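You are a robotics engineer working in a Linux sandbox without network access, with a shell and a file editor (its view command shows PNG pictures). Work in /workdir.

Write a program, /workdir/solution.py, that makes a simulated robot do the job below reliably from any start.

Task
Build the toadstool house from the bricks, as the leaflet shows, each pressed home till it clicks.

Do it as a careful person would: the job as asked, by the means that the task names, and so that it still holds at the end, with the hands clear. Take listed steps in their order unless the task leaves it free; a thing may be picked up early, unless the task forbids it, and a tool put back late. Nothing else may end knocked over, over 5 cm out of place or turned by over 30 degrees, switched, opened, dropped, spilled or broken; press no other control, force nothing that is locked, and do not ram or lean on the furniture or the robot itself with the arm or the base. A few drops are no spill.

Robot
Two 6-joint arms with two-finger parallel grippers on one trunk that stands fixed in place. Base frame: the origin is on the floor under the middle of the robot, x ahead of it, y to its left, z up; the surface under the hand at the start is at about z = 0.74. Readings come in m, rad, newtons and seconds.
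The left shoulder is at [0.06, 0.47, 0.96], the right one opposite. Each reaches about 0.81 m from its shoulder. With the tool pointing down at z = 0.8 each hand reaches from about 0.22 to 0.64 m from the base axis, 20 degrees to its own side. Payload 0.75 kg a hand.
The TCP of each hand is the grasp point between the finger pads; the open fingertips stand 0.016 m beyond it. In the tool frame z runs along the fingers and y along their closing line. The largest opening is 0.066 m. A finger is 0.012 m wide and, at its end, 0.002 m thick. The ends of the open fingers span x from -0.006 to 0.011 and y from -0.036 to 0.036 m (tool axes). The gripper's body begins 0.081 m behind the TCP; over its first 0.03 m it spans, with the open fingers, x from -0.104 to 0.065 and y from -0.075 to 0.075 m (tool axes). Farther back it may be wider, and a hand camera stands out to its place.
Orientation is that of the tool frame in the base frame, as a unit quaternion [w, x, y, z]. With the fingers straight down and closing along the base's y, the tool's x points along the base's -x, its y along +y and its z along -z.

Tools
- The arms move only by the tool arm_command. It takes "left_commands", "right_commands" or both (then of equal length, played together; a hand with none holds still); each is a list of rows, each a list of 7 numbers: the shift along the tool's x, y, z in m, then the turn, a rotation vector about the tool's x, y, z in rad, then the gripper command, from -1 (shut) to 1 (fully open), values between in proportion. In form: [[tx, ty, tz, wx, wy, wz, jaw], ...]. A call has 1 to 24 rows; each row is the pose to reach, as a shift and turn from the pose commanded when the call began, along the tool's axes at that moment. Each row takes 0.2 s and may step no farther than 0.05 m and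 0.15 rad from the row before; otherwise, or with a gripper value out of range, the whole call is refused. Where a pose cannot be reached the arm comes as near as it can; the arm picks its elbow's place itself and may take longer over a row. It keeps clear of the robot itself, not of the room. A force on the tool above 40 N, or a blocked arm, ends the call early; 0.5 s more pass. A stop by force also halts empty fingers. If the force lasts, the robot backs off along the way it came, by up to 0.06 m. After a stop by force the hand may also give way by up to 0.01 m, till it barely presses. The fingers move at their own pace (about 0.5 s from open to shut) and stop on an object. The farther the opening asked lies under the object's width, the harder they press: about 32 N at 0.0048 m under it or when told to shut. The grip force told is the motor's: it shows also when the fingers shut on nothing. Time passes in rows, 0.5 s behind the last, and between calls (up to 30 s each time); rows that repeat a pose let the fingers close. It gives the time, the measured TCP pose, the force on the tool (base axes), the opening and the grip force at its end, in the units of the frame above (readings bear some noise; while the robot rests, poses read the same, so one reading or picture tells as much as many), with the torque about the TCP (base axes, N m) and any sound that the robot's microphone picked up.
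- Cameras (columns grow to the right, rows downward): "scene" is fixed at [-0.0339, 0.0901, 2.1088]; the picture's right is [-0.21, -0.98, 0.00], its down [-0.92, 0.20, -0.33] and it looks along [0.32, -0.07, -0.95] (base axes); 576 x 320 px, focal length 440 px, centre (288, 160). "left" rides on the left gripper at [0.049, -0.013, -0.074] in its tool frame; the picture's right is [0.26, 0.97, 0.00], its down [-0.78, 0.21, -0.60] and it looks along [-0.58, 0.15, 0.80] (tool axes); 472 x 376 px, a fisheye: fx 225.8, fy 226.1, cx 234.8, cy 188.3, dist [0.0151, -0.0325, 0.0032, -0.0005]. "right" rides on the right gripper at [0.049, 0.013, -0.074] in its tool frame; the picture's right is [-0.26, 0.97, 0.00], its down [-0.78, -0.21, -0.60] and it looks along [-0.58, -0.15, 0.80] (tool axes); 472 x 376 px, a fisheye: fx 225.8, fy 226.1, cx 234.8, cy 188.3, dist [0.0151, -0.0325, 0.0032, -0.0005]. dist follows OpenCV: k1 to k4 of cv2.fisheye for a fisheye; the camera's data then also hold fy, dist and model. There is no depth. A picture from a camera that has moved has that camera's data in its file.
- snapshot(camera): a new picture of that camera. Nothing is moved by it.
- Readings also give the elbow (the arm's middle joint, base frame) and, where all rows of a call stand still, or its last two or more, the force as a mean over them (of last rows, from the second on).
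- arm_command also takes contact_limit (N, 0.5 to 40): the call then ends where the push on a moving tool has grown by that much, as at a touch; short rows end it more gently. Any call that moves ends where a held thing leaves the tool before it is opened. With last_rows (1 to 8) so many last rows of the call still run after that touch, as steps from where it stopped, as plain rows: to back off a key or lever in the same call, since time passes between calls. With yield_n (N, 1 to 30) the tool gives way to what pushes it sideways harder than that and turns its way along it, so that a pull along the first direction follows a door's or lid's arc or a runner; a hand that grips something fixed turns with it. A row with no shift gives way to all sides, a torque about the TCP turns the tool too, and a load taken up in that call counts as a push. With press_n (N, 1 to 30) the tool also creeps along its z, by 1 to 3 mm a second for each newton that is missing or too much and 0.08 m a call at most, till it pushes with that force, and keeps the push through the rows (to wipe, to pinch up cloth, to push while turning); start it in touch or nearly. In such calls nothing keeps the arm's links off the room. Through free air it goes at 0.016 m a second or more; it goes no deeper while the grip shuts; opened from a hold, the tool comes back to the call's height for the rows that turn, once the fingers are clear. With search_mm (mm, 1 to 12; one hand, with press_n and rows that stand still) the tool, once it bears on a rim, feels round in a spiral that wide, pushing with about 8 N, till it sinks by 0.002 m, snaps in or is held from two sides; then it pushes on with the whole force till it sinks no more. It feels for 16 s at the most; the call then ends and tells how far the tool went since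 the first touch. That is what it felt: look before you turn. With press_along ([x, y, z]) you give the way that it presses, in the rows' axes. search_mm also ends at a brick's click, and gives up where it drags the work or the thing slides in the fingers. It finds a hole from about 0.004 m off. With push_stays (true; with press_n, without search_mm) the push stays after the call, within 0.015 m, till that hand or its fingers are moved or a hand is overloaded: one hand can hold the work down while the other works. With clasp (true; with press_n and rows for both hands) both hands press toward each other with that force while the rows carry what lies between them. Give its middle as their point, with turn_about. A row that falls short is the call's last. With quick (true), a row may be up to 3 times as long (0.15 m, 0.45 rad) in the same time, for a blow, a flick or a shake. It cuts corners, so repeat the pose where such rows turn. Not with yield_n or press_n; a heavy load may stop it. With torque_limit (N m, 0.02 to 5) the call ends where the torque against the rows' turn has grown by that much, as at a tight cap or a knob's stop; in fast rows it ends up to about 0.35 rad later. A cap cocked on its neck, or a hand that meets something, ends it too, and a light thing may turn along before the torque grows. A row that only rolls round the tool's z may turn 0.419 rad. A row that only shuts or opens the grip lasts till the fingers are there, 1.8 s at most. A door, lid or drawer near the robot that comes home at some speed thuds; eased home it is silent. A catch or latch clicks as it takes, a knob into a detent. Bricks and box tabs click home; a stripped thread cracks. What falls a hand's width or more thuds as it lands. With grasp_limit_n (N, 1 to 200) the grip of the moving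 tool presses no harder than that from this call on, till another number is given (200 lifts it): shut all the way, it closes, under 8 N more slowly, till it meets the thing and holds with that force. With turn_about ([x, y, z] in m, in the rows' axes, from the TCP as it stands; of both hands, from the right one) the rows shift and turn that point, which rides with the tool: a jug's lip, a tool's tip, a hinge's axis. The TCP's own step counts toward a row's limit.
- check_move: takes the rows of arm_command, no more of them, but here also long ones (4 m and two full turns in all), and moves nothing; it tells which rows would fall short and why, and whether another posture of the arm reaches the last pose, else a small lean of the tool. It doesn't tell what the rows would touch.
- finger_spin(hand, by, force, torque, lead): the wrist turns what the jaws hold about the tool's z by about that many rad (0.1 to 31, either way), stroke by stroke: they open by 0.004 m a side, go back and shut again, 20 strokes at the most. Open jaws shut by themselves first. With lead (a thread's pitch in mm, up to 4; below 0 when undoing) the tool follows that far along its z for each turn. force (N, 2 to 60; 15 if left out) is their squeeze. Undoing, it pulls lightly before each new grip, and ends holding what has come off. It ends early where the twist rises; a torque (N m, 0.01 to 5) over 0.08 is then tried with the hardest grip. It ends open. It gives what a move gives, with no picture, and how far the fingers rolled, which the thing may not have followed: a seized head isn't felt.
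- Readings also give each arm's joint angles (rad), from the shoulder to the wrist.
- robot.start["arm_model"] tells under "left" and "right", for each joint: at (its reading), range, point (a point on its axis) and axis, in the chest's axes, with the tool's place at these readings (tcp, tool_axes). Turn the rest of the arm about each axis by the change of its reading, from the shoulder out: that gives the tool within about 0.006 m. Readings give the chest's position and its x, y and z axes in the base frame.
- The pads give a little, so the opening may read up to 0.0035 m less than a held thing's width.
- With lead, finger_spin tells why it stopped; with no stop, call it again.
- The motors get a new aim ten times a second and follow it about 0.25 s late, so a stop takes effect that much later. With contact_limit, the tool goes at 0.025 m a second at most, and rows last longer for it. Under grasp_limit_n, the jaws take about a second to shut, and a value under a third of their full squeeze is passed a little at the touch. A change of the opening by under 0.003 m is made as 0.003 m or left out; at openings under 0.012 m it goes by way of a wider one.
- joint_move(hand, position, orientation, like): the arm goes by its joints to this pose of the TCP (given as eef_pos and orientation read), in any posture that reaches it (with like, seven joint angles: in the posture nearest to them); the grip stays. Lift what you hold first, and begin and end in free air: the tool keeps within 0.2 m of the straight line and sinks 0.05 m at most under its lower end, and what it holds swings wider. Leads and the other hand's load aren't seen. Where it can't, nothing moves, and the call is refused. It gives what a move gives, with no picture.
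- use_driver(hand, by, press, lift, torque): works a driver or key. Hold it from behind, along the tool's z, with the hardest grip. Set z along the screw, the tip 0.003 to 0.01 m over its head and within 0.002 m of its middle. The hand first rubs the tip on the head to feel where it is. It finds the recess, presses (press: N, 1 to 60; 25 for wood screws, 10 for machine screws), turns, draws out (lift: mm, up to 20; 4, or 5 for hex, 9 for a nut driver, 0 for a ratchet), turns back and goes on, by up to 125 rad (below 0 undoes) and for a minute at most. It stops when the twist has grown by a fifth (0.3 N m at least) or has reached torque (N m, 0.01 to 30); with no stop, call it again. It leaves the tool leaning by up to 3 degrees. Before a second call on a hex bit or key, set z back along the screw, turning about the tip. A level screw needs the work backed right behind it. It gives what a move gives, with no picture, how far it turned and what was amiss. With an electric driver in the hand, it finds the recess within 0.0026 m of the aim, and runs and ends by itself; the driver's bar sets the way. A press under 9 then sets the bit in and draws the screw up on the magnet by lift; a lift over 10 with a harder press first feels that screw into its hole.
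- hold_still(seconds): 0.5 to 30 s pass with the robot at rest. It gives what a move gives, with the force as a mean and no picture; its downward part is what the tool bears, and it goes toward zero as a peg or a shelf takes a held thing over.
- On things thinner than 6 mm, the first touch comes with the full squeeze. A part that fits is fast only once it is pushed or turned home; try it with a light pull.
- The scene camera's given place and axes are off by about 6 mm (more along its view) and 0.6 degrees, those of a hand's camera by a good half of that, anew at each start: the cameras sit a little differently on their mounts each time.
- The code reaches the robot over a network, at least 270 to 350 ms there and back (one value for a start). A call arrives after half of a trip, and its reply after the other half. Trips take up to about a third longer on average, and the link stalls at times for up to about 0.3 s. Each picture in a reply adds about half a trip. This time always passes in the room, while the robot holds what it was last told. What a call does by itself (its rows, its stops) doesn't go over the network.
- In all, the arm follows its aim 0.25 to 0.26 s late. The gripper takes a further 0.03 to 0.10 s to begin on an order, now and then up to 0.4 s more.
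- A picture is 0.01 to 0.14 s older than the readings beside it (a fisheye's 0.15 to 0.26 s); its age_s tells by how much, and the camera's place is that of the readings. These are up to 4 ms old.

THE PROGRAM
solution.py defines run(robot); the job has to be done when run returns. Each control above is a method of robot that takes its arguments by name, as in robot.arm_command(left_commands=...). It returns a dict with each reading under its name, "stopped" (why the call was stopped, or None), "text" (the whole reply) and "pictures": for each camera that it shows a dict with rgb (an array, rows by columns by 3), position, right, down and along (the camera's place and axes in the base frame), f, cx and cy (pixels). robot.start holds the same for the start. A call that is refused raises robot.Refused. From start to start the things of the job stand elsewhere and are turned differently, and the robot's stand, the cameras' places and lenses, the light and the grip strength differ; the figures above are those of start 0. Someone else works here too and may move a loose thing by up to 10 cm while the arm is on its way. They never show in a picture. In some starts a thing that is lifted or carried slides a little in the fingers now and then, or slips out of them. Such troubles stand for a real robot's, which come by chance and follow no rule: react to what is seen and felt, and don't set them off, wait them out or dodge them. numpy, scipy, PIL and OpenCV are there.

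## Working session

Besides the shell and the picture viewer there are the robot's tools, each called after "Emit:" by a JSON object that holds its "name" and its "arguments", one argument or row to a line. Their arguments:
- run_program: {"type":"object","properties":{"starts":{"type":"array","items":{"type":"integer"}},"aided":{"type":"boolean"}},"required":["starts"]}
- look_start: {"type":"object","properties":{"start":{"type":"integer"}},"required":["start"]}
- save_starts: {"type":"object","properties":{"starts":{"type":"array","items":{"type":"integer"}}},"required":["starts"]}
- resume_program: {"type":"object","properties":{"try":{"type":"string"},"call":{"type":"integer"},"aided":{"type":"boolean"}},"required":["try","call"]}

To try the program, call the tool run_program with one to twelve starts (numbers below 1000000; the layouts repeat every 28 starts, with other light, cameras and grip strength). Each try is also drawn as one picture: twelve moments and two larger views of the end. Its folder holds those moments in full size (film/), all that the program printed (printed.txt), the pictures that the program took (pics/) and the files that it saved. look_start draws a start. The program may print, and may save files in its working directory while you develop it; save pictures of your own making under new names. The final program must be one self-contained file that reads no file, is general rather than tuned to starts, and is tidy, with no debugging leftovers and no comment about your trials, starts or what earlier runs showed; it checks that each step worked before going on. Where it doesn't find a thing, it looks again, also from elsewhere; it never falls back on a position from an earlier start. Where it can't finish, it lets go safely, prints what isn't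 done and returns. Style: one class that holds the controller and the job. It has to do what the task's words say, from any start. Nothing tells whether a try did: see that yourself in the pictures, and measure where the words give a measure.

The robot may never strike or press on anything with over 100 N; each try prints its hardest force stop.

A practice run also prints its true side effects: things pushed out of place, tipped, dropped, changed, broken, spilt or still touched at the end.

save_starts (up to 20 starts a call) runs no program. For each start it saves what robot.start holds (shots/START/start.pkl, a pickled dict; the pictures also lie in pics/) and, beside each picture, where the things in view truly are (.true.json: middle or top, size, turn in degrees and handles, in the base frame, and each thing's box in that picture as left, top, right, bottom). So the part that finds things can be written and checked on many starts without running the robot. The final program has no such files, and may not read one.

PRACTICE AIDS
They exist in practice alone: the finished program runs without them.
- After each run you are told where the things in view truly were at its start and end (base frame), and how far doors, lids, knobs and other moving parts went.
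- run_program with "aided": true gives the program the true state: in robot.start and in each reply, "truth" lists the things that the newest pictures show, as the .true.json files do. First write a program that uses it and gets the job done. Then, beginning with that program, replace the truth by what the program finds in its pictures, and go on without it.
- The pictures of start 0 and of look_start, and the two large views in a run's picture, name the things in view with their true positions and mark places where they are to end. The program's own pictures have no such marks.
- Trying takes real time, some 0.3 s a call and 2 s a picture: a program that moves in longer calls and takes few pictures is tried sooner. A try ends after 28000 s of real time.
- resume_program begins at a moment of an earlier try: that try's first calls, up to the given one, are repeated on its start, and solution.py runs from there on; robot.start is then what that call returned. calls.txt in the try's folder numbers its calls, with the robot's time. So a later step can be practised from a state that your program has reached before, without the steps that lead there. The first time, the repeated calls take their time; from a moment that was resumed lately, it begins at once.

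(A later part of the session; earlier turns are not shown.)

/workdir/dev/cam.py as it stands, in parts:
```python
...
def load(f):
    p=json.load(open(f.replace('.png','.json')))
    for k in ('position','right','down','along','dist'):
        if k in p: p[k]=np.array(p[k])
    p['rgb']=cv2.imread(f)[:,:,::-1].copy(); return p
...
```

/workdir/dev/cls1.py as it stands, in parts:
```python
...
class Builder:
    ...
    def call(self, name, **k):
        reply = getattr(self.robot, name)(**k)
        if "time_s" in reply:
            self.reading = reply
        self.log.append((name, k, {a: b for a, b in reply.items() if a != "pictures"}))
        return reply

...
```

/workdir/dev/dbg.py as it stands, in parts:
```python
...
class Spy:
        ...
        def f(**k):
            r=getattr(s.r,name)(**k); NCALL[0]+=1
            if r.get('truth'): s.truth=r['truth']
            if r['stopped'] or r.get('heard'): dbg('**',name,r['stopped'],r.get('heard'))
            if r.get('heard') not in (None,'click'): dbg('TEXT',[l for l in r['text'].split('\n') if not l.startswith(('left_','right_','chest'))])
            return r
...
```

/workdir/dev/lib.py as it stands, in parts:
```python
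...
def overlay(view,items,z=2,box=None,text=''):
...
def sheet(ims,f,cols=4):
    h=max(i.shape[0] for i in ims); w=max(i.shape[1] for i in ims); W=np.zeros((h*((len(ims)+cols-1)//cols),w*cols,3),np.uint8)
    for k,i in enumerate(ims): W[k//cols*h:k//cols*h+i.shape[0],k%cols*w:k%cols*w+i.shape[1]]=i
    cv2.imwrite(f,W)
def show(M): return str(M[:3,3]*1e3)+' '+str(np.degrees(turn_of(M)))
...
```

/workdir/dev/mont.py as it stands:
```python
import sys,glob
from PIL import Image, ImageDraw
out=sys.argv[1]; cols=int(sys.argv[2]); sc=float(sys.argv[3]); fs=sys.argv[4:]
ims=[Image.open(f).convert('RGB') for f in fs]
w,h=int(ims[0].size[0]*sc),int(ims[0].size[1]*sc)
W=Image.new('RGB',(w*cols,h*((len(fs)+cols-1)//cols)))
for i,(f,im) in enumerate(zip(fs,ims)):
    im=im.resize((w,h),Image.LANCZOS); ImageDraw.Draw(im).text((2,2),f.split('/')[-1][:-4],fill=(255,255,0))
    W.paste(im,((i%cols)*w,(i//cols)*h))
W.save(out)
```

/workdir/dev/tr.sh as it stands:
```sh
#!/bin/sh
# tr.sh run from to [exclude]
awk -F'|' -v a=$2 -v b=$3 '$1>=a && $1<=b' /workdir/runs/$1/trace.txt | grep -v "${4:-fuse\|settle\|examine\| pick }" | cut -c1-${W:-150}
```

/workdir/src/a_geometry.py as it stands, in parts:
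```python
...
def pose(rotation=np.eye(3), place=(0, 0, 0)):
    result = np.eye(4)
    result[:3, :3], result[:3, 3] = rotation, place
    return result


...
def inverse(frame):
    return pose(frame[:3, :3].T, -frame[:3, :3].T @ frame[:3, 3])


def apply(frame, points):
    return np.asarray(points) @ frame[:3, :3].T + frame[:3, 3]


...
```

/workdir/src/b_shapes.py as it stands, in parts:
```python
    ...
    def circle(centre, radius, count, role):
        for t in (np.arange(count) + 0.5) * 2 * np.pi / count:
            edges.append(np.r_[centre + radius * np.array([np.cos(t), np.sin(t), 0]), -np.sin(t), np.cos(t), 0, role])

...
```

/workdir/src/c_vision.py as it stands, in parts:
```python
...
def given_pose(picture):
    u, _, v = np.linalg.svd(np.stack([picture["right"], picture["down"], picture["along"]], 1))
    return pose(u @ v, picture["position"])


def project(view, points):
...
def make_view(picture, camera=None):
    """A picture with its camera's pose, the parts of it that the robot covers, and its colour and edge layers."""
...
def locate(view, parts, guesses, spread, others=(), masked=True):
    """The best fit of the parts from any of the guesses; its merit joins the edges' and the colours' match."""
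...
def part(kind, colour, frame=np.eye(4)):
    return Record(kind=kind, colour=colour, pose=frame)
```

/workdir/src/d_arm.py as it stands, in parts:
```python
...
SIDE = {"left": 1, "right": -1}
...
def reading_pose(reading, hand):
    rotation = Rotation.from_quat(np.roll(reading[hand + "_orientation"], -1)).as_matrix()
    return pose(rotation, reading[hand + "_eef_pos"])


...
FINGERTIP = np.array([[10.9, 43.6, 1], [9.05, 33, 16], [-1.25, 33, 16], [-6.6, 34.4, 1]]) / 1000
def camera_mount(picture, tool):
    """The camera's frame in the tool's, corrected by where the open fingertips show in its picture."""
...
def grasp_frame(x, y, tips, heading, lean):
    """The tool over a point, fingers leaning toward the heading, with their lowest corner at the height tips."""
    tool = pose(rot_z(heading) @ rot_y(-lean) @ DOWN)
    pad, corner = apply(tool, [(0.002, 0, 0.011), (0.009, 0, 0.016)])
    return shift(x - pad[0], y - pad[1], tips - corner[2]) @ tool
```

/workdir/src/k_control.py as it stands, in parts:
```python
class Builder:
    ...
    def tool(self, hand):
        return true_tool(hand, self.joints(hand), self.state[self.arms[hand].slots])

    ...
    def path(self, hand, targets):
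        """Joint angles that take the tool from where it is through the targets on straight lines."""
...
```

```bash
cd /workdir && dev/tr.sh 015_start12 525 546 "examine\| pick "; echo; dev/tr.sh 015_start11 455 478 "examine\| pick "
```

```text
525| settle [ 0.3 -0.   0.  -2.4  0.7  0.4] [0.1 0.3 0.3] [ -0.2 -10.2  -4.3   0.4  -7.7  -0.7]
526| TRY 2 [ -2.3  -4.1  42.6   8.1 -23.9  -4.8] [-2.3, 2.0, 9.3]
527| press 13 [ -2.1  -3.5  41.6   8.6 -28.6  -9.6] [-2.8, -0.6, 16.1]
530| held [ 0.   0.1 -0.  -0.2  0.2 -0.1] match 0.67 col 0.78 steady 0.67
530| fuse green base [-0.9 -1.2  0.5 -0.  -0.1  0. ] chi 1.4 match 0.77 col 0.93 n 860
530| settle [-1.2 -0.8  0.  -3.1  0.9  1. ] [1.3 0.6 0.6] [  0.7 -44.8  -9.   -0.4   2.1  -0.3]
531| settle [ 0.  -1.   0.  -3.1  0.6  0.2] [0.8 0.6 0.1] [-0.2 -9.3 -4.2 -4.2 -0.9 -6.4]
532| settle [ 0.1 -0.8  0.  -3.1  0.5  0.2] [0.6 0.6 0.1] [ -0.4 -10.3  -4.3  -3.   -9.   -0.8]
533| settle [-0.  -0.7  0.  -3.1  0.5  0.2] [0.6 0.4 0.1] [ -0.1 -10.8  -3.1  -3.5 -11.5  -0.7]
534| settle [-0.2  1.3  0.  -2.6  0.6  0.1] [1.  0.9 0.1] [  0.  -10.9  -3.5   1.4  -7.4  -1.7]
535| settle [-0.2  1.3  0.  -2.6  0.5  0.1] [1.  0.9 0.1] [ -0.2 -10.2  -4.2   5.8   5.6  -0.7]
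536| settle [ 0.9 -0.9  0.  -3.2  0.3  0.2] [0.2 1.3 0.1] [  0.1 -10.1  -4.6   1.5  -1.4  -0.4]
537| settle [ 0.3 -0.8  0.  -3.1  0.4  0.2] [0.5 0.7 0.1] [ -0.3 -10.7  -3.7  -0.5 -10.4   0.1]
539| TRY 3 [ -2.  -10.2  41.4  14.4 -25.4  -1.9] [-7.9, 5.3, 7.6]
540| press 13 [ -0.9  -9.7  40.1  15.  -30.   -4.7] [-3.1, 0.1, 15.6]
543| held [ 0.6  0.1  0.7  0.   2.5 -0. ] match 0.64 col 0.65 steady 0.61
543| fuse green base [-1.2 -1.9  6.2  0.1  0.4 -0.5] chi 121.8 match 0.72 col 0.96 n 864
543| MISHAP the house isn't where it was
545| ** arm_command stopped in row 9 (left hand): the force on the tool passed its limit at 49 N (the readings are from after the stop); the commanded
545| TEXT ['time_s: 963.2', "left joints allow a turn about the tool's z of: [3.491, -2.443]", 'heard: click, pop, pop', 'stops so far: 1, the hardest

455| fuse red 2x2 [-0.  -0.7 -1.2 -0.2  0.8  0.4] chi 1.5 match 0.82 col 1.00 n 157
462| held [-0.3  0.  -0.4 -0.1 -0.2 -0.2] match 0.74 col 0.99 steady 0.51
462| fuse green base [ 1.6  1.5  0.8 -0.  -0.1  0.2] chi 0.9 match 0.60 col 0.95 n 725
464| held [-0.  -0.  -0.   0.1 -0.1 -0. ] match 0.78 col 0.81 steady 0.78
464| fuse green base [ 0.  -0.1  0.5 -0.  -0.  -0. ] chi 0.5 match 0.65 col 0.96 n 703
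464| settle [-0.2 -0.5  0.  -0.3 -0.2 -0.1] [0.5 0.2 0.1] [ 2.2 -7.7  5.6 -1.5 -6.6  3.2]
465| settle [ 0.3 -1.3  0.  -0.4 -0.3 -0.1] [0.6 1.1 0.1] [ -0.4 -11.2  -4.8  -3.2  -5.9  -0.8]
466| settle [ 0.  -0.8  0.  -0.3 -0.2 -0.1] [0.5 0.6 0.1] [ -0.1 -11.4  -3.7  -5.   -9.7  -0.7]
467| settle [-0.1 -0.5  0.  -0.2 -0.3 -0.1] [0.4 0.3 0.1] [ -0.5 -10.8  -3.7  -5.5  -8.7  -0.9]
468| settle [-0.5 -0.   0.  -0.1 -0.1 -0.1] [0.4 0.3 0.1] [ -0.1 -11.1  -4.5  -2.3   0.9  -0.6]
469| settle [-0.4 -0.1  0.  -0.1 -0.2 -0.1] [0.4 0.2 0.1] [ -0.2 -11.5  -4.6  -4.2  -2.5  -0.7]
470| settle [-0.4 -0.1  0.  -0.1 -0.1 -0.1] [0.4 0.2 0.1] [ -0.2 -10.9  -4.3  -6.2  -2.3  -0.7]
471| settle [-0.2 -0.1  0.  -0.  -0.1 -0.1] [0.2 0.  0.1] [  0.1 -10.9  -9.6  -8.3   2.5  -0.9]
472| TRY 0 [-3.2  0.  33.6  0.2 -0.2  1.4] [-3.6, 3.7, 8.8]
473| press 13 [-1.3  0.9 32.7  1.7 -5.1  0.7] [6.2, -2.3, 18.7]
476| held [-0.  -0.  -0.  -0.1  0.1  0. ] match 0.75 col 0.79 steady 0.74
476| fuse green base [-1.7  2.4  4.5  0.3  0.3 -0.1] chi 74.4 match 0.69 col 0.97 n 679
476| MISHAP the house isn't where it was
478| ** arm_command stopped in row 16 (left hand): the force on the tool passed its limit at 55 N (the readings are from after the stop); the commande
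478| TEXT ['time_s: 820.4', "left joints allow a turn about the tool's z of: [2.443, -3.491]", 'heard: click, pop, click, pop, pop, click, click', 'st
```

```bash
cd /workdir && cat > dev/pic.py <<'E'
"""pic.py run call [call...] -> montage of the pictures taken at these calls"""
import sys,glob,subprocess
run=sys.argv[1]; snaps=[int(l.split()[0]) for l in open(f'runs/{run}/calls.txt') if 'snapshot' in l]
pics=[p for p in sorted(glob.glob(f'runs/{run}/pics/*.png'),key=lambda p:int(p.split('/')[-1].split('_')[0])) if not p.split('/')[-1].startswith('000_')]
def of(c): return pics[max(i for i,s in enumerate(snaps) if s<=c)]
if __name__=='__main__':
    print(len(snaps),len(pics),[of(int(c)).split('/')[-1] for c in sys.argv[2:]])
    subprocess.run(['python','dev/mont.py','/tmp/m.png','3','1.0']+[of(int(c)) for c in sys.argv[2:]])
E
python dev/pic.py 015_start12 531 533 543; cp /tmp/m.png /tmp/m1.png;  python dev/pic.py 015_start11 466 468 476; cp /tmp/m.png /tmp/m2.png; python dev/pic.py 015_start7 122 222 264; python dev/mont.py /tmp/mm.png 1 1.0 /tmp/m1.png /tmp/m2.png /tmp/m.png
```

```text
82 82 ['583_left.png', '583_left.png', '597_left.png']
65 65 ['516_left.png', '516_left.png', '528_left.png']
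46 46 ['151_left.png', '261_left.png', '306_left.png']
```

View /tmp/mm.png

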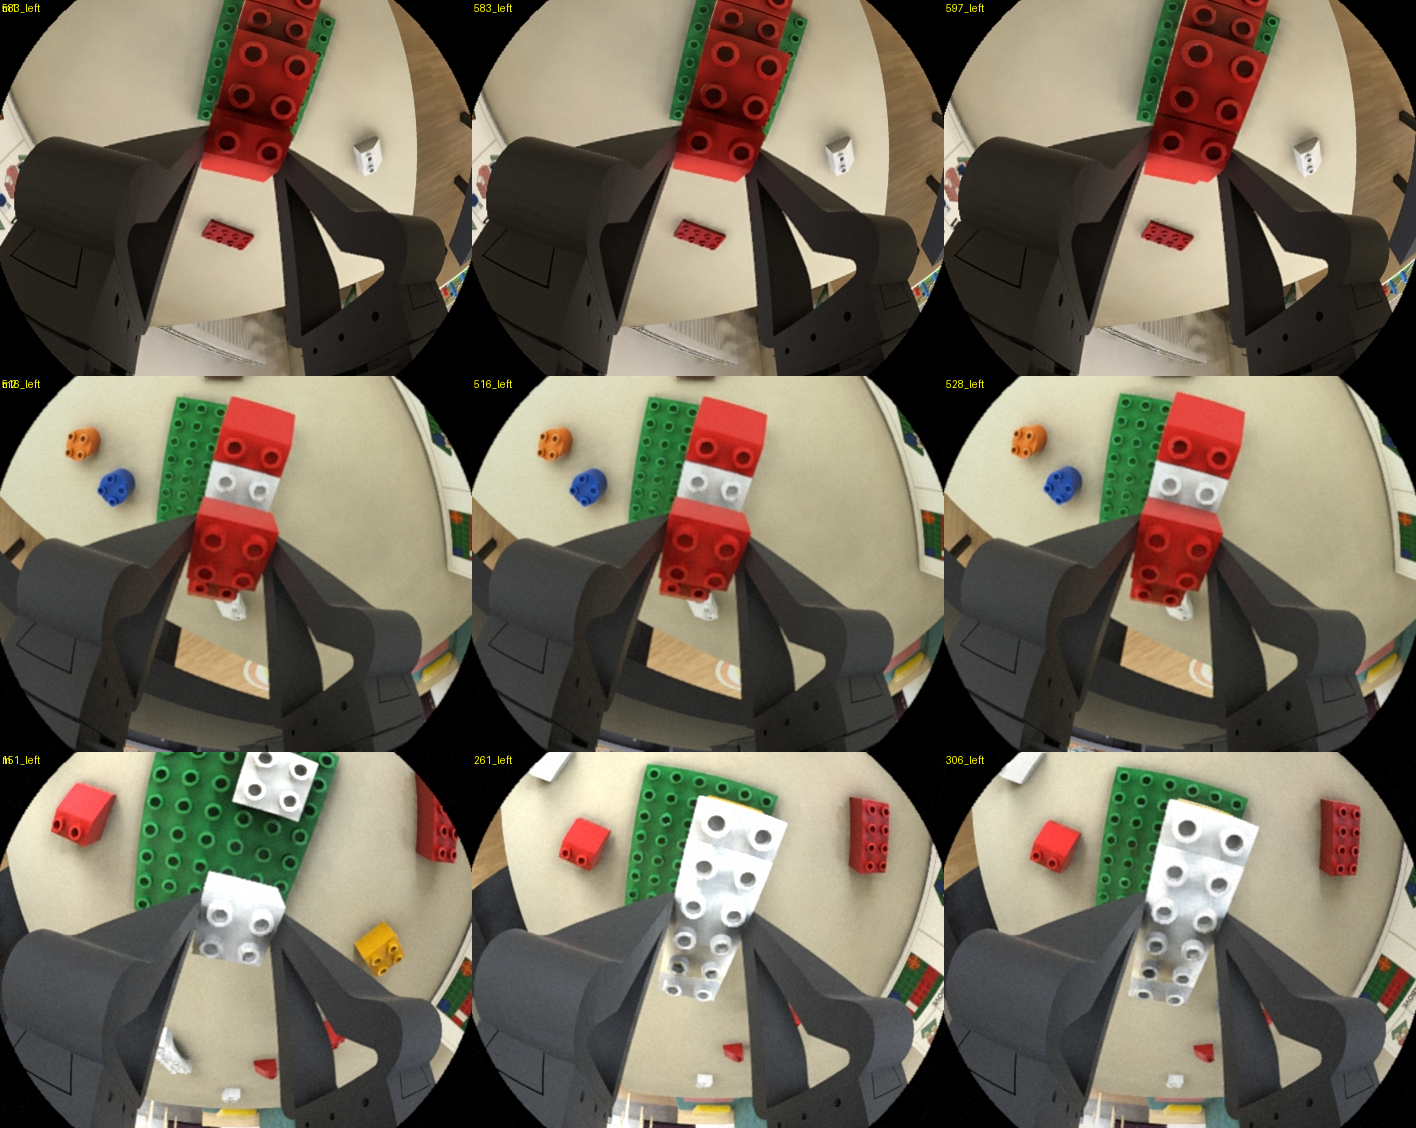

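```bash
cd /workdir && grep "held\|STEP\|TRY" runs/015_start7/trace.txt | cut -c1-120 | head -30; cat >> dev/lib.py <<'E'
import zlib
from PIL import Image
def load_pic(path):
    d=json.load(open(path[:-4]+'.json')); d['rgb']=np.array(Image.open(path).convert('RGB')); return d
def load_ck(run,call): return Record(**pickle.loads(zlib.decompress(open(f'/workdir/runs/{run}/ck_{call}.bin','rb').read())))
E
cat > /tmp/a.py <<'E'
exec(open('/workdir/dev/lib.py').read())
for run in ['015_start7','015_start11','015_start12','015_start1','015_start20','015_start22','015_start24','015_start3']:
    c=sorted(int(f.split('_')[-1][:-4]) for f in glob.glob(f'runs/{run}/ck_*'))[0]
    b=load_ck(run,c); print(run,[show(a.mount) for a in b.arms.values()])
E
python /tmp/a.py
```

```text
28| STEP 1 white 2x2 59.8 
73| held [-0.7 -2.7 -0.7 -0.4 -0.3 -0.7] match 0.86 col 0.73 steady 0.09
75| held [ 0.2 -0.2 -0.3  0.3  0.3  0.1] match 0.86 col 0.72 steady 0.85
77| TRY 0 [ -7.8 -10.6  39.8   0.8  -2.6  -0.2] [-0.5, 1.7, 11.0]
81| held [ 0.3 -0.2 -0.3  0.3  0.3  0.2] match 0.87 col 0.71 steady 0.85
88| TRY 1 [ -4.5 -10.5  37.2   6.3  -3.5  -1.1] [-8.7, 7.4, 9.3]
92| held [ 0.3 -0.2 -0.4  0.3  0.2  0.1] match 0.87 col 0.73 steady 0.85
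93| TRY 2 [ 1.9  6.6 28.7 10.3 -6.2 -0.8] [-8.3, 6.6, 9.5]
100| STEP 2 white 2x2 200.1 
122| held [ 0.5  0.2 -2.2  0.  -8.6 -0.1] match 0.24 col 0.81 steady 0.18
128| STEP 2 white 2x2 261.9 
136| held [-1.4 -1.3  2.9 -0.6  2.3 -0.3] match 0.37 col 0.82 steady 0.12
138| held [ 1.  -1.3 -3.7 -0.2 -2.1  0.1] match 0.68 col 0.94 steady 0.38
142| TRY 0 [ -2.9   2.1  23.    6.3 -25.7  -0.4] [-9.1, 8.4, 8.9]
149| STEP 3 yellow 2x2 293.4 
157| held [-1.2 -2.3 -0.7 -0.6  0.1 -0.8] match 0.71 col 0.98 steady 0.14
159| held [ 0.4 -0.3 -0.7  0.3  0.2 -0.1] match 0.78 col 0.97 steady 0.72
161| TRY 0 [ 3.2  1.  28.5 -0.  -2.3 -2.6] [-4.7, 4.1, 9.9]
168| STEP 4 yellow 2x2 326.9 
188| held [-0.3 -2.4  0.5 -0.8 -0.  -0.3] match 0.71 col 0.99 steady 0.25
190| held [ 0.1 -0.3 -0.4  0.4 -0.3 -0.2] match 0.75 col 1.00 steady 0.69
194| TRY 0 [-1.4  1.4 16.6  2.2 -2.5  1.3] [2.6, -2.5, 6.6]
201| STEP 5 white arch 382.7 
222| held [ 0.6  0.2  7.9 -0.3  1.3 -0.5] match 0.25 col 0.58 steady 0.15
228| STEP 5 white arch 442.2 
236| held [ 0.  -0.1  6.4 -0.1 -0.9 -0. ] match 0.29 col 0.59 steady 0.20
242| STEP 5 white arch 466.9 
250| held [ 1.  -1.4  3.7 -0.8  1.8 -0.6] match 0.31 col 0.70 steady 0.11
256| STEP 5 white arch 491.2 
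264| held [ 0.9 -0.9  4.3 -1.   1.5 -1. ] match 0.28 col 0.65 steady 0.11
015_start7 ['[ 50.7 -16.4 -73.6] [-31.2 -23.8  72.4]', '[ 48.7  15.2 -73.2] [-25.7 -33.3 100.8]']
015_start11 ['[ 51.  -11.1 -74.2] [-31.2 -24.   72.4]', '[ 47.7  14.3 -68.4] [-25.6 -33.3 100.8]']
015_start12 ['[ 44.3 -14.3 -74. ] [-31.3 -23.9  72.4]', '[ 49.   11.9 -74. ] [-25.7 -33.5 100.6]']
015_start1 ['[ 43.2  -8.6 -71.7] [-31.2 -23.9  72.5]', '[ 48.   16.6 -74.3] [-25.7 -33.4 100.8]']
015_start20 ['[ 46.9 -11.5 -72.3] [-31.1 -24.   72.5]', '[ 50.9  11.2 -72.1] [-25.8 -33.4 100.8]']
015_start22 ['[ 46.  -12.5 -72.7] [-31.2 -24.   72.5]', '[ 41.3  16.5 -65.2] [-25.8 -33.4 100.9]']
015_start24 ['[ 42.3 -13.9 -70. ] [-31.1 -23.8  72.5]', '[ 49.6  13.2 -73.9] [-25.6 -33.2 100.8]']
015_start3 ['[ 50.  -12.3 -72. ] [-31.2 -23.9  72.4]', '[ 48.8  13.9 -74.5] [-25.6 -33.3 100.8]']
```

```bash
cd /workdir && cat > /tmp/a.py <<'E'
exec(open('/workdir/dev/lib.py').read())
def tool_of(p,hand):
    nominal=pose(np.array([[0.26,0.97,0],[-0.78,0.21,-0.6],[-0.58,0.15,0.8]]).T*1.0)
    return None
ims=[]
for run in ['015_start7','015_start1','015_start22','015_start11']:
    c=sorted(int(f.split('_')[-1][:-4]) for f in glob.glob(f'runs/{run}/ck_*'))[0]
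    b=load_ck(run,c); st=pickle.load(open(f'shots/{run.split("start")[1]}/start.pkl','rb'))
    for hand in SIDE:
        nominal=inverse(reading_pose(st,hand))@given_pose(st['pictures'][hand])
        pics=sorted(glob.glob(f'runs/{run}/pics/*_{hand}.png'))[:7]
        ms=[]
        for f in pics:
            p=load_pic(f); tool=given_pose(p)@inverse(nominal); ms.append(camera_mount(p,tool)[:3,3]*1e3)
        print(run,hand,b.arms[hand].mount[:3,3]*1e3,'|',*ms)
        if hand=='left' or run=='015_start22':
            p=st['pictures'][hand]; tool=reading_pose(st,hand); v=make_view(p,tool@b.arms[hand].mount); im=p['rgb'][:,:,::-1].copy()
            for side in(-1,1):
                for q in project(v,apply(tool,FINGERTIP*(1,side,1))): cv2.circle(im,tuple(map(int,q.round())),1,(0,255,255),-1)
            ims.append(im[60:300])
sheet(ims,'/tmp/m.png',3)
E
python /tmp/a.py
```

```text
015_start7 left [ 50.7 -16.4 -73.6] | [ 50.7 -16.4 -73.6] [ 48.1 -13.3 -68. ] [ 48.1 -13.4 -67.9] [ 48.  -13.4 -68. ] [ 48.1 -13.4 -68.1] [ 48.1 -13.4 -68. ] [ 48.  -13.4 -68. ]
015_start7 right [ 48.7  15.2 -73.2] | [ 48.7  15.2 -73.2] [ 48.7  15.2 -73.3] [ 48.7  15.2 -73.2] [ 48.8  15.2 -73.2] [ 48.7  15.2 -73.2] [ 48.7  15.2 -73.3] [ 48.7  15.2 -73.2]
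015_start1 left [ 43.2  -8.6 -71.7] | [ 43.2  -8.6 -71.7] [ 43.2  -8.5 -72. ] [ 43.2  -8.6 -71.7] [ 43.2  -8.6 -71.7] [ 43.2  -8.6 -71.7] [ 43.2  -8.6 -71.7] [ 43.2  -8.6 -71.7]
015_start1 right [ 48.   16.6 -74.3] | [ 48.   16.6 -74.3] [ 47.9  16.6 -74.5] [ 48.   16.6 -74.3] [ 48.   16.6 -74.3] [ 48.   16.6 -74.4] [ 48.   16.6 -74.6] [ 48.   16.6 -74.4]
015_start22 left [ 46.  -12.5 -72.7] | [ 46.  -12.5 -72.7] [ 46.  -12.5 -72.7] [ 49.2 -16.3 -80.1] [ 46.  -12.4 -72.6] [ 45.9 -12.5 -72.6] [ 46.  -12.5 -72.7] [ 46.  -12.5 -72.9]
015_start22 right [ 41.3  16.5 -65.2] | [ 41.3  16.5 -65.2] [ 41.3  16.5 -65.2] [ 41.3  16.5 -65.2] [ 41.3  16.5 -65.2] [ 41.3  16.5 -65.1] [ 41.3  16.5 -65.2] [ 41.3  16.5 -65.1]
015_start11 left [ 51.  -11.1 -74.2] | [ 51.  -11.1 -74.2] [ 50.8 -11.  -74.2] [ 50.7 -11.  -74.6] [ 50.9 -11.  -74.1] [ 50.8 -11.  -74.1] [ 50.8 -11.  -74.1] [ 50.6 -10.7 -73.3]
015_start11 right [ 47.7  14.3 -68.4] | [ 47.7  14.3 -68.4] [ 47.7  14.3 -68.3] [ 47.6  14.3 -68.2] [ 47.8  14.3 -68.2] [ 47.7  14.3 -68.1] [ 47.6  14.3 -68.2] [ 47.9  14.4 -68.6]
```

View /tmp/m.png

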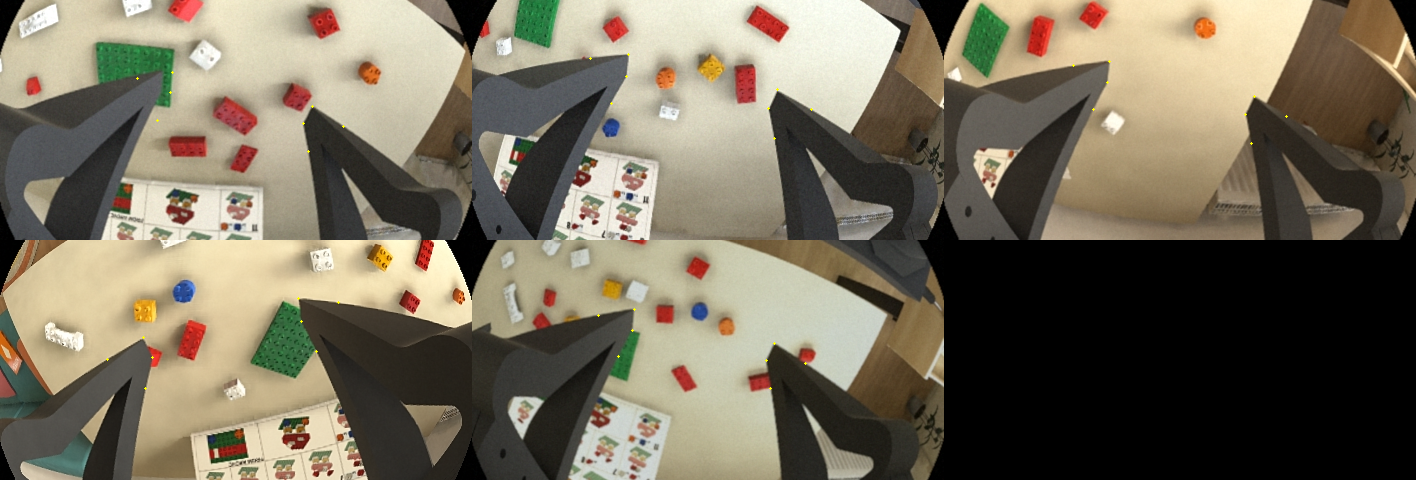

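```bash
cd /workdir && dev/tr.sh 015_start1 140 200 "examine\| pick \|settle"; echo; dev/tr.sh 015_start11 90 146 "examine\| pick \|settle"
```

```text
147| TRY 0 [ -8.2 -16.4  36.9   0.6  -3.6   0.1] [1.4, 1.1, 14.6]
148| press 13 [-10.2 -16.3  34.6   2.9   1.5   3.8] [3.2, 5.4, 18.4]
151| held [-0.1 -0.1 -0.4  0.2 -0.6 -0.1] match 0.80 col 0.98 steady 0.79
151| fuse green base [0.3 0.5 0.3 0.1 0.2 0. ] chi 0.8 match 0.86 col 0.97 n 697
160| TRY 1 [-3.2 -6.8 32.9  3.3  0.3  2.8] [-5.6, -7.5, 10.2]
161| press 13 [-5.  -6.8 31.9  4.4  2.8  3.9] [4.3, 6.3, 18.7]
162| press 19 [-5.7 -3.4 21.9  5.9  9.4  9.6] [1.7, 5.6, 22.1]
163| press 25 [-8.1 -2.4 16.1  6.5 16.1 14.8] [0.9, 4.0, 28.2]
164| press 31 [-9.9 -2.5 14.2  8.9 21.7 18.3] [5.0, 10.0, 34.7]
165| ** arm_command stopped in row 3 (right hand): the force on the tool passed its limit at 41 N (the readings are from after the stop); the commande
165| press 35 [-9.  -3.4 17.5  8.3 22.4 19. ] [0.2, 1.0, 2.2]
166| held [-0.5  0.1 -2.1  0.4 -2.8  0. ] match 0.82 col 0.98 steady 0.50
166| fuse green base [-0.8 -0.9  0.1  0.1  0.1  0.1] chi 0.2 match 0.86 col 0.97 n 671
166| sunk [ -9.1 -14.2  38.3   5.1  -6.1  17.6]
168| held [-0.   0.   0.1 -0.1  0.2  0. ] match 0.79 col 0.97 steady 0.80
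168| fuse green base [ 0.3  0.  -0.  -0.  -0.   0. ] chi 0.1 match 0.87 col 0.96 n 753
177| TRY 2 [-13.3 -30.1  81.2   6.9  -6.1  -3.4] [-3.7, -3.0, 1.8]
178| press 13 [-12.1  -9.4  39.7  11.8  -5.4  -2.4] [0.4, 0.6, 5.8]
181| held [-0.   0.   0.1 -0.1  0.2  0.1] match 0.82 col 0.97 steady 0.85
181| fuse green base [-0.4 -0.3 -0.6 -0.1 -0.   0. ] chi 1.7 match 0.86 col 0.95 n 784
184| TRY 3 [ -9.7 -16.7  81.9  13.2  -5.8  -3.4] [-2.4, -3.0, 2.2]
185| press 13 [-6.1 -4.2 42.3 16.2 -7.2 -3.4] [-3.7, -2.2, 6.3]
188| held [-0.  -0.   0.1 -0.   0.2  0.1] match 0.80 col 0.99 steady 0.82
188| fuse green base [ 0.  -0.3 -0.5 -0.1  0.2  0.1] chi 1.2 match 0.85 col 0.96 n 748
190| TRY 4 [-17.1 -27.5 105.   15.1  -6.2  -4.7] [0.0, -0.6, 1.7]
191| press 13 [-10.9 -10.2  66.1  19.1  -8.2  -3.9] [0.1, 1.2, 2.3]
194| held [-0.1 -0.   0.2 -0.   0.1  0. ] match 0.83 col 1.00 steady 0.82
194| fuse green base [ 0.1  0.2  0.5  0.  -0.  -0. ] chi 1.9 match 0.88 col 0.95 n 713

90| held [-0.4  0.1 -0.9 -0.  -0.  -0. ] match 0.70 col 0.81 steady 0.27
90| fuse green base [-1.2 -0.3  0.6 -0.  -0.1  0.1] chi 0.7 match 0.81 col 0.99 n 689
92| held [ 0.  -0.  -0.1  0.  -0.1  0.1] match 0.75 col 0.83 steady 0.74
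92| fuse green base [ 0.3 -0.3 -0.   0.2 -0.3  0. ] chi 0.7 match 0.82 col 0.96 n 595
99| TRY 0 [-4.3  1.6 27.8  6.3 -1.1  1.1] [-7.6, 7.6, 9.8]
100| press 13 [ 0.3 -0.4  4.6  6.6 -2.7  2.1] [9.1, -8.5, 16.3]
101| press 19 [ 0.1  1.7  3.1  9.1 -4.3  3. ] [7.5, -7.5, 24.5]
102| press 23 [  1.2   1.3   2.4  11.1 -10.5   3.3] [8.2, -6.8, 25.7]
103| ** arm_command None click
104| held [ 0.1 -0.1 -0.   0.3  0.6  0.1] match 0.84 col 0.87 steady 0.83
104| fuse green base [ 0.3  0.2  0.3  0.2 -0.1  0. ] chi 0.6 match 0.80 col 0.96 n 572
104| sunk [ 2.9  1.   2.5 11.4 -9.9  3.7]
105| ** arm_command None click
107| THUMB
109| fuse green base [ 0.   0.2  0.2  0.  -0.2 -0.6] chi 0.3 match 0.77 col 0.99 n 1028
114| press 20 [-1.7  5.5 -6.   0.8 -4.4 -1.3] [6.9, -4.3, 25.9]
115| press 28 [  3.2   4.4  -6.3   3.  -11.4   0.2] [9.4, -5.3, 32.6]
116| ** arm_command stopped in row 3 (left hand): the force on the tool passed its limit at 41 N (the readings are from after the stop); the commanded
116| press 34 [  4.4   1.4  -2.7   4.7 -15.4   3. ] [-3.7, 3.9, -0.3]
120| fuse green base [-0.   0.7  0.1 -0.1 -0.1 -0. ] chi 0.3 match 0.78 col 0.99 n 1036
129| press 20 [-4.5 13.9 -4.5  7.6 -0.   2.5] [8.8, -6.5, 26.2]
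130| press 28 [-2.2 14.8 -4.9 11.8 -7.2  6.2] [9.8, -5.2, 32.7]
131| ** arm_command stopped in row 3 (left hand): the force on the tool passed its limit at 41 N (the readings are from after the stop); the commanded
131| press 34 [  0.4  12.9   0.6  13.5 -12.7   8.4] [-3.3, 3.0, 0.7]
135| fuse green base [ 0.   0.3 -0.1 -0.  -0.1 -0.1] chi 0.2 match 0.78 col 0.99 n 1032
140| press 20 [-0.   2.  -3.8  3.3 -3.9 -1.6] [8.9, -7.1, 22.3]
141| press 28 [-0.5  3.  -5.1  7.7 -8.9  1. ] [12.4, -7.7, 31.4]
142| ** arm_command stopped in row 3 (left hand): the force on the tool passed its limit at 40 N (the readings are from after the stop); the commanded
142| press 34 [  1.1   3.5  -2.1  11.  -11.5   4.4] [-4.5, 4.2, 0.8]
144| MISHAP the brick doesn't click home
146| STEP 3 yellow 2x2 260.9 
```

```bash
cd /workdir && cat > dev/tries.py <<'E'
import sys,re,glob,numpy as np
def nums(s): return [np.array(m.replace(',',' ').split(),float) for m in re.findall(r'\[([-\d\., e]+)\]',s)]
rows=[]
for f in sorted(sum((glob.glob(f'runs/{p}*/trace.txt') for p in sys.argv[2:]),[])):
    n=0;cur=None;out=[]
    for l in open(f):
        w=l.split()
        if w[1]=='STEP': step=' '.join(w[2:5]); n=0
        if w[1]=='held': n=0
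        if w[1]=='settle': n+=1; last=nums(l)
        if w[1]=='TRY':
            cur=dict(run=f.split('/')[1],call=w[0],step=step,att=int(w[2]),n=n,last=last,e=nums(l)[0]/10,F=nums(l)[1][2],z=[],click=None); rows.append(cur)
        if w[1]=='press' and cur: cur['z'].append(round(nums(l)[0][2]/10,1))
        if w[1]=='**' and 'click' in l and cur and int(w[0][:-1])-int(cur['call'][:-1])<7 and cur['click'] is None: cur['click']=len(cur['z'])
np.set_printoptions(precision=1,suppress=True)
for r in rows:
    if sys.argv[1]=='all' or (sys.argv[1]=='bad' and r['click'] is None): print(r['run'][4:],r['call'],r['step'],r['att'],'n',r['n'],r['last'][0][:2],'->',r['e'],r['F'],r['z'],r['click'])
d=np.array([np.hypot(*r['e'][:2]) for r in rows]); ok=np.array([r['click'] is not None for r in rows])
for a,b in zip([0,.3,.5,.7,.9,1.2,1.6],[.3,.5,.7,.9,1.2,1.6,9]): m=(d>=a)&(d<b); print(a,b,m.sum(),ok[m].sum())
print('first try ok',np.mean([r['click'] is not None for r in rows if r['att']==0]).round(2),'settles',np.bincount([r['n'] for r in rows]))
E
python dev/tries.py bad 014 015
```

```text
start20 181| 4 yellow 2x2 0 n 8 [0.3 0.3] -> [-1.7  0.7  4.   0.2  0.5  0.1] 9.4 [np.float64(3.8)] None
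start20 415| 12 red 2x2 0 n 1 [-0.3 -0.1] -> [-0.3 -0.1  3.5 -0.2  0.   0.2] 6.3 [np.float64(3.5)] None
start20 479| 14 white slope 0 n 2 [0.3 0.1] -> [ 0.1 -0.2  3.3 -0.1 -0.3  0.2] 6.4 [] None
start20 495| 15 red flat 0 n 3 [-0.1 -0.2] -> [-0.   0.1  3.6 -1.   0.5 -0.1] 5.7 [] None
start1 147| 3 yellow 2x2 0 n 8 [0.5 0.6] -> [-0.8 -1.6  3.7  0.1 -0.4  0. ] 14.6 [np.float64(3.5)] None
start1 160| 3 yellow 2x2 1 n 8 [-0.4  0.2] -> [-0.3 -0.7  3.3  0.3  0.   0.3] 10.2 [np.float64(3.2), np.float64(2.2), np.float64(1.6), np.float64(1.4), np.float64(1.8)] None
start1 177| 3 yellow 2x2 2 n 8 [-0.7 -1.2] -> [-1.3 -3.   8.1  0.7 -0.6 -0.3] 1.8 [np.float64(4.0)] None
start1 184| 3 yellow 2x2 3 n 3 [-0.1  0.3] -> [-1.  -1.7  8.2  1.3 -0.6 -0.3] 2.2 [np.float64(4.2)] None
start1 190| 3 yellow 2x2 4 n 2 [-0.1  0.1] -> [-1.7 -2.8 10.5  1.5 -0.6 -0.5] 1.7 [np.float64(6.6)] None
start1 203| 3 yellow 2x2 5 n 8 [-1.1 -1.5] -> [-1.1 -2.3  8.6  1.5 -0.9  0. ] 3.0 [np.float64(4.2)] None
start1 215| 3 yellow 2x2 6 n 8 [-0.4 -0. ] -> [-1.8 -1.4  6.9  1.9 -1.1 -0.1] 1.0 [np.float64(4.3)] None
start1 225| 3 yellow 2x2 7 n 6 [-0.3 -0. ] -> [-1.9 -3.1  9.1  2.3 -1.8 -0.2] 2.1 [np.float64(4.2)] None
start1 334| 6 red 2x4 0 n 8 [0.1 1.7] -> [-1.1 -0.4  4.  -1.  -0.5  0.6] 8.9 [np.float64(3.7)] None
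start1 581| 13 red slope 0 n 2 [ 0.2 -0.2] -> [-0.2 -1.1  4.9 -0.1 -3.7  0. ] 12.5 [np.float64(4.6)] None
start1 590| 13 red slope 1 n 5 [-0.4 -0. ] -> [-0.8 -0.7  4.5  0.7 -2.6  0.1] 9.5 [np.float64(4.1)] None
start1 714| 16 orange round 0 n 6 [0.3 0.2] -> [ 0.7  1.   2.2  0.6  0.1 -0.4] 6.9 [np.float64(-0.4), np.float64(-1.5), np.float64(-1.6), np.float64(-3.7), np.float64(-1.0)] None
start1 777| 17 blue round 0 n 3 [0.  0.1] -> [ 0.1 -0.8  3.5 -0.5 -0.1 -0.1] 8.4 [np.float64(1.0), np.float64(-0.5), np.float64(-1.3)] None
start11 194| 4 yellow 2x2 0 n 4 [-0.3 -0. ] -> [-0.6  0.8  3.5  0.4  0.2 -0. ] 9.2 [np.float64(3.3)] None
start11 201| 4 yellow 2x2 1 n 3 [-0.1  0.3] -> [-0.6  1.4  3.7  0.7 -1.   0.3] 8.4 [np.float64(3.6)] None
start11 437| 11 red slope 0 n 7 [ 0.3 -0.1] -> [ 0.1  0.5  4.2  0.1 -4.7 -0.1] 12.1 [np.float64(4.0)] None
start12 95| 1 white 2x2 0 n 2 [ 0.2 -0. ] -> [-0.  -1.1  3.9 -0.7  0.2 -0.1] 7.6 [np.float64(3.7)] None
start12 102| 1 white 2x2 1 n 3 [-0.3  0. ] -> [ 0.5 -0.9  4.  -0.6 -0.  -0.3] 9.1 [np.float64(3.8)] None
start12 141| 2 white 2x2 0 n 2 [0.1 0.2] -> [ 0.   1.   4.1  0.4 -0.1 -0.3] 12.4 [np.float64(3.9)] None
start12 170| 3 yellow 2x2 0 n 8 [-0.9  0.1] -> [-0.6  0.5  4.  -0.3  0.5 -0.1] 11.0 [np.float64(3.5)] None
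start12 465| 12 red 2x2 0 n 8 [0.8 0.9] -> [-0.7  0.2  3.7 -0.2 -0.   0. ] 7.7 [np.float64(3.6)] None
start12 503| 13 red slope 0 n 3 [-0.1 -0.2] -> [ 0.4 -1.2  4.8 -0.  -3.3 -0.1] 6.8 [np.float64(4.6)] None
start12 516| 13 red slope 1 n 8 [-0.3  1.1] -> [ 0.5  0.3  4.4  0.7 -3.2 -0.4] 10.7 [np.float64(4.3)] None
start12 526| 13 red slope 2 n 6 [ 0.3 -0. ] -> [-0.2 -0.4  4.3  0.8 -2.4 -0.5] 9.3 [np.float64(4.2)] None
start20 93| 1 white 2x2 0 n 8 [-0.4  0.3] -> [-0.3 -1.2  3.9 -0.4  0.2  0.3] 9.4 [np.float64(3.8)] None
start20 106| 1 white 2x2 1 n 8 [-0.4  0.3] -> [-0.5 -1.2  4.  -0.4  0.7  0.3] 9.5 [np.float64(3.9)] None
start20 119| 1 white 2x2 2 n 8 [-1.5  0.5] -> [-0.1 -3.   4.7 -0.7  4.6  0.4] 10.4 [np.float64(4.5)] None
start20 164| 2 white 2x2 0 n 3 [-0.4 -0.1] -> [ 0.1  1.2  4.2  0.3 -0.2  0.1] 10.0 [np.float64(4.0)] None
start20 202| 3 yellow 2x2 0 n 8 [-0.9  0.8] -> [-0.7 -1.4  4.2 -0.2  1.1 -0.1] 7.4 [np.float64(3.8)] None
start20 242| 4 yellow 2x2 0 n 2 [0.2 0. ] -> [0.5 0.8 3.8 0.5 0.2 0.1] 8.8 [np.float64(3.7)] None
start20 402| 8 white 2x2 0 n 5 [-0.2  0.2] -> [-0.1 -1.   3.9 -0.2  0.2  0.3] 8.9 [np.float64(3.8)] None
start20 497| 11 red slope 0 n 6 [ 0.1 -0.2] -> [-0.   0.5  5.3  0.1 -0.  -0.1] 10.6 [np.float64(5.2)] None
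start20 505| 11 red slope 1 n 4 [0.1 0.3] -> [ 0.6  0.9  5.1 -0.4 -0.4 -0.2] 8.2 [np.float64(4.9)] None
start20 537| 12 red 2x2 0 n 4 [0.1 0.3] -> [ 0.5  1.   3.7  0.5 -0.1 -0.1] 7.0 [np.float64(3.5)] None
start22 157| 4 yellow 2x2 0 n 2 [-0.3 -0. ] -> [-0.7  0.8  3.7 -0.1  0.1 -0.2] 10.9 [np.float64(3.3)] None
start22 207| 5 white arch 0 n 8 [-0.2 -0.4] -> [-0.1  1.   4.8  0.4  0.   0.6] 9.8 [np.float64(3.9)] None
start22 388| 11 red slope 0 n 2 [ 0.3 -0.1] -> [-0.   0.9  3.8  0.8 -4.4  0.2] 5.4 [np.float64(3.5)] None
start7 77| 1 white 2x2 0 n 2 [-0.1  0.2] -> [-0.8 -1.1  4.   0.1 -0.3 -0. ] 11.0 [np.float64(4.0)] None
start7 88| 1 white 2x2 1 n 7 [0.2 0. ] -> [-0.5 -1.1  3.7  0.6 -0.3 -0.1] 9.3 [np.float64(3.8)] None
0 0.3 27 25
0.3 0.5 40 37
0.5 0.7 24 21
0.7 0.9 10 7
0.9 1.2 27 11
1.2 1.6 8 1
1.6 9 10 1
first try ok 0.75 settles [ 0  4 23 21 21 10 16  7 44]
```

```bash
cd /workdir && grep -h -A12 "STEP 1[0134]" runs/015_start{22,12,20}/trace.txt | grep -c held; for r in 22 12 20 1; do awk '/STEP/{s=($5=="slope")} s&&/held/{print}' runs/015_start$r/trace.txt | cut -c1-100 | head -9; done
cat > /tmp/a.py <<'E'
exec(open('/workdir/dev/lib.py').read())
import importlib,sys
def pics_of(run):
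    snaps=[int(l.split()[0]) for l in open(f'runs/{run}/calls.txt') if 'snapshot' in l]
    pics=[p for p in sorted(glob.glob(f'runs/{run}/pics/*.png'),key=lambda p:int(p.split('/')[-1].split('_')[0])) if not p.split('/')[-1].startswith('000_')]
    return dict(zip(snaps,pics))
ims=[]
for run in ['015_start22','015_start12']:
    P=pics_of(run); b=load_ck(run,sorted(int(f.split('_')[-1][:-4]) for f in glob.glob(f'runs/{run}/ck_*'))[0]); s=0;k=0
    for l in open(f'runs/{run}/trace.txt'):
        w=l.split()
        if w[1]=='STEP': s=w[4]=='slope'; col=w[3]; k=0
        if s and w[1]=='held' and k<1:
            k+=1; f=P[int(w[0][:-1])]; hand=f.split('_')[-1][:-4]; v=make_view(load_pic(f)); tool=v.pose@inverse(b.arms[hand].mount)
            parts=[part('slope',col)]
            fits=[locate(v,parts,[tool@inverse(grasp_frame(0,0,0.0075,h,0))],(0.003,0.001,0.003,0.02,0.1,0.02),masked=False) for h in (0,np.pi)]
            fit=max(fits,key=lambda f:f.match)
            ims.append(overlay(v,[(parts,fit.pose,(),False)],4,(185,100,305,200),'%s %.2f'%(w[0],fit.match)))
sheet(ims[:6],'/tmp/m.png',3)
E
python /tmp/a.py
```

```text
20
348| held [-1.3  0.1  1.1  0.1 -5.  -0.2] match 0.71 col 0.83 steady 0.21
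350| held [-0.2  0.1  0.2 -0.1 -0.1 -0.1] match 0.63 col 0.95 steady 0.67
384| held [ 0.2  0.2  1.1 -0.2  0.7  0.4] match 0.62 col 0.86 steady 0.41
386| held [-1.4  0.2 -1.  -0.4 -5.  -0.2] match 0.62 col 0.79 steady 0.47
392| held [-0.1  0.1  0.  -0.4 -0.1 -0.2] match 0.59 col 0.77 steady 0.61
450| held [-1.3  0.2  1.5  0.  -4.4 -0.1] match 0.62 col 0.98 steady 0.22
452| held [ 0.9 -0.1  0.6  0.   2.9  0.2] match 0.58 col 0.83 steady 0.57
473| held [-1.7  0.1  2.1 -0.1 -0.3 -0.3] match 0.55 col 0.82 steady 0.25
475| held [-1.  -0.2 -1.6  0.2 -4.1 -0. ] match 0.56 col 0.76 steady 0.49
391| held [ 0.1 -0.   0.5  0.   0.1 -0.1] match 0.67 col 0.87 steady 0.55
393| held [-1.5  0.2 -0.3 -0.2 -3.9 -0.3] match 0.70 col 0.98 steady 0.59
424| held [ 0.5 -0.3 -0.   0.6  0.2  0.4] match 0.61 col 0.82 steady 0.48
426| held [-1.1 -0.1 -1.1  0.1 -4.1 -0.3] match 0.63 col 0.71 steady 0.53
498| held [ 0.4  0.2 -0.3 -0.2 -0.  -0.2] match 0.66 col 0.90 steady 0.50
500| held [-1.1 -0.  -0.7 -0.1 -3.5 -0. ] match 0.63 col 0.78 steady 0.57
507| held [-0.5  0.1  0.2 -0.1 -0.9  0.1] match 0.63 col 0.72 steady 0.58
520| held [ 0.1  0.  -0.  -0.1  0.3 -0.1] match 0.64 col 0.77 steady 0.63
530| held [ 0.   0.1 -0.  -0.2  0.2 -0.1] match 0.67 col 0.78 steady 0.67
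448| held [ 0.1  0.1 -0.5  0.2  0.   0.3] match 0.71 col 0.73 steady 0.62
450| held [-1.5  0.1 -0.5 -0.  -4.  -0.3] match 0.72 col 0.76 steady 0.59
489| held [-0.7  0.2 -1.3  0.2 -4.3  0. ] match 0.62 col 0.83 steady 0.43
491| held [ 0.1 -0.  -0.2  0.  -0.1 -0.1] match 0.61 col 0.74 steady 0.64
501| held [ 0.  -0.  -0.1 -0.   0.  -0. ] match 0.65 col 0.75 steady 0.65
508| held [-0. -0. -0.  0. -0. -0.] match 0.65 col 0.75 steady 0.64
572| held [-0.4  0.  -0.1  0.4 -0.2  0.1] match 0.71 col 0.91 steady 0.46
574| held [-1.3  0.1 -0.5 -0.1 -3.8 -0.3] match 0.65 col 0.63 steady 0.57
595| held [ 0.4  0.1  1.7 -0.  -0.3 -0. ] match 0.60 col 0.83 steady 0.21
473| held [-1.  -0.4  0.4  0.2 -3.8  0.2] match 0.70 col 0.77 steady 0.27
475| held [ 0.2  0.1 -0.4 -0.1 -0.   0.5] match 0.64 col 1.00 steady 0.64
497| held [-0.4 -0.1  0.9  0.   0.2 -0.4] match 0.66 col 0.82 steady 0.56
499| held [-1.   0.2 -1.3  0.2 -3.8  0.1] match 0.66 col 0.76 steady 0.56
577| held [-0.2 -0.4 -0.2 -0.1 -0.3  0.3] match 0.66 col 0.99 steady 0.47
579| held [-0.8  0.1 -1.3  0.1 -4.1  0.1] match 0.62 col 0.79 steady 0.47
585| held [-0.3 -0.   0.  -0.3 -0.8 -0.4] match 0.60 col 0.78 steady 0.59
594| held [-0.1  0.  -0.2 -0.2 -0.5  0.3] match 0.64 col 0.64 steady 0.62
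634| held [ 0.1  0.1 -1.3 -0.1 -0.1 -0.2] match 0.71 col 0.91 steady 0.47
```

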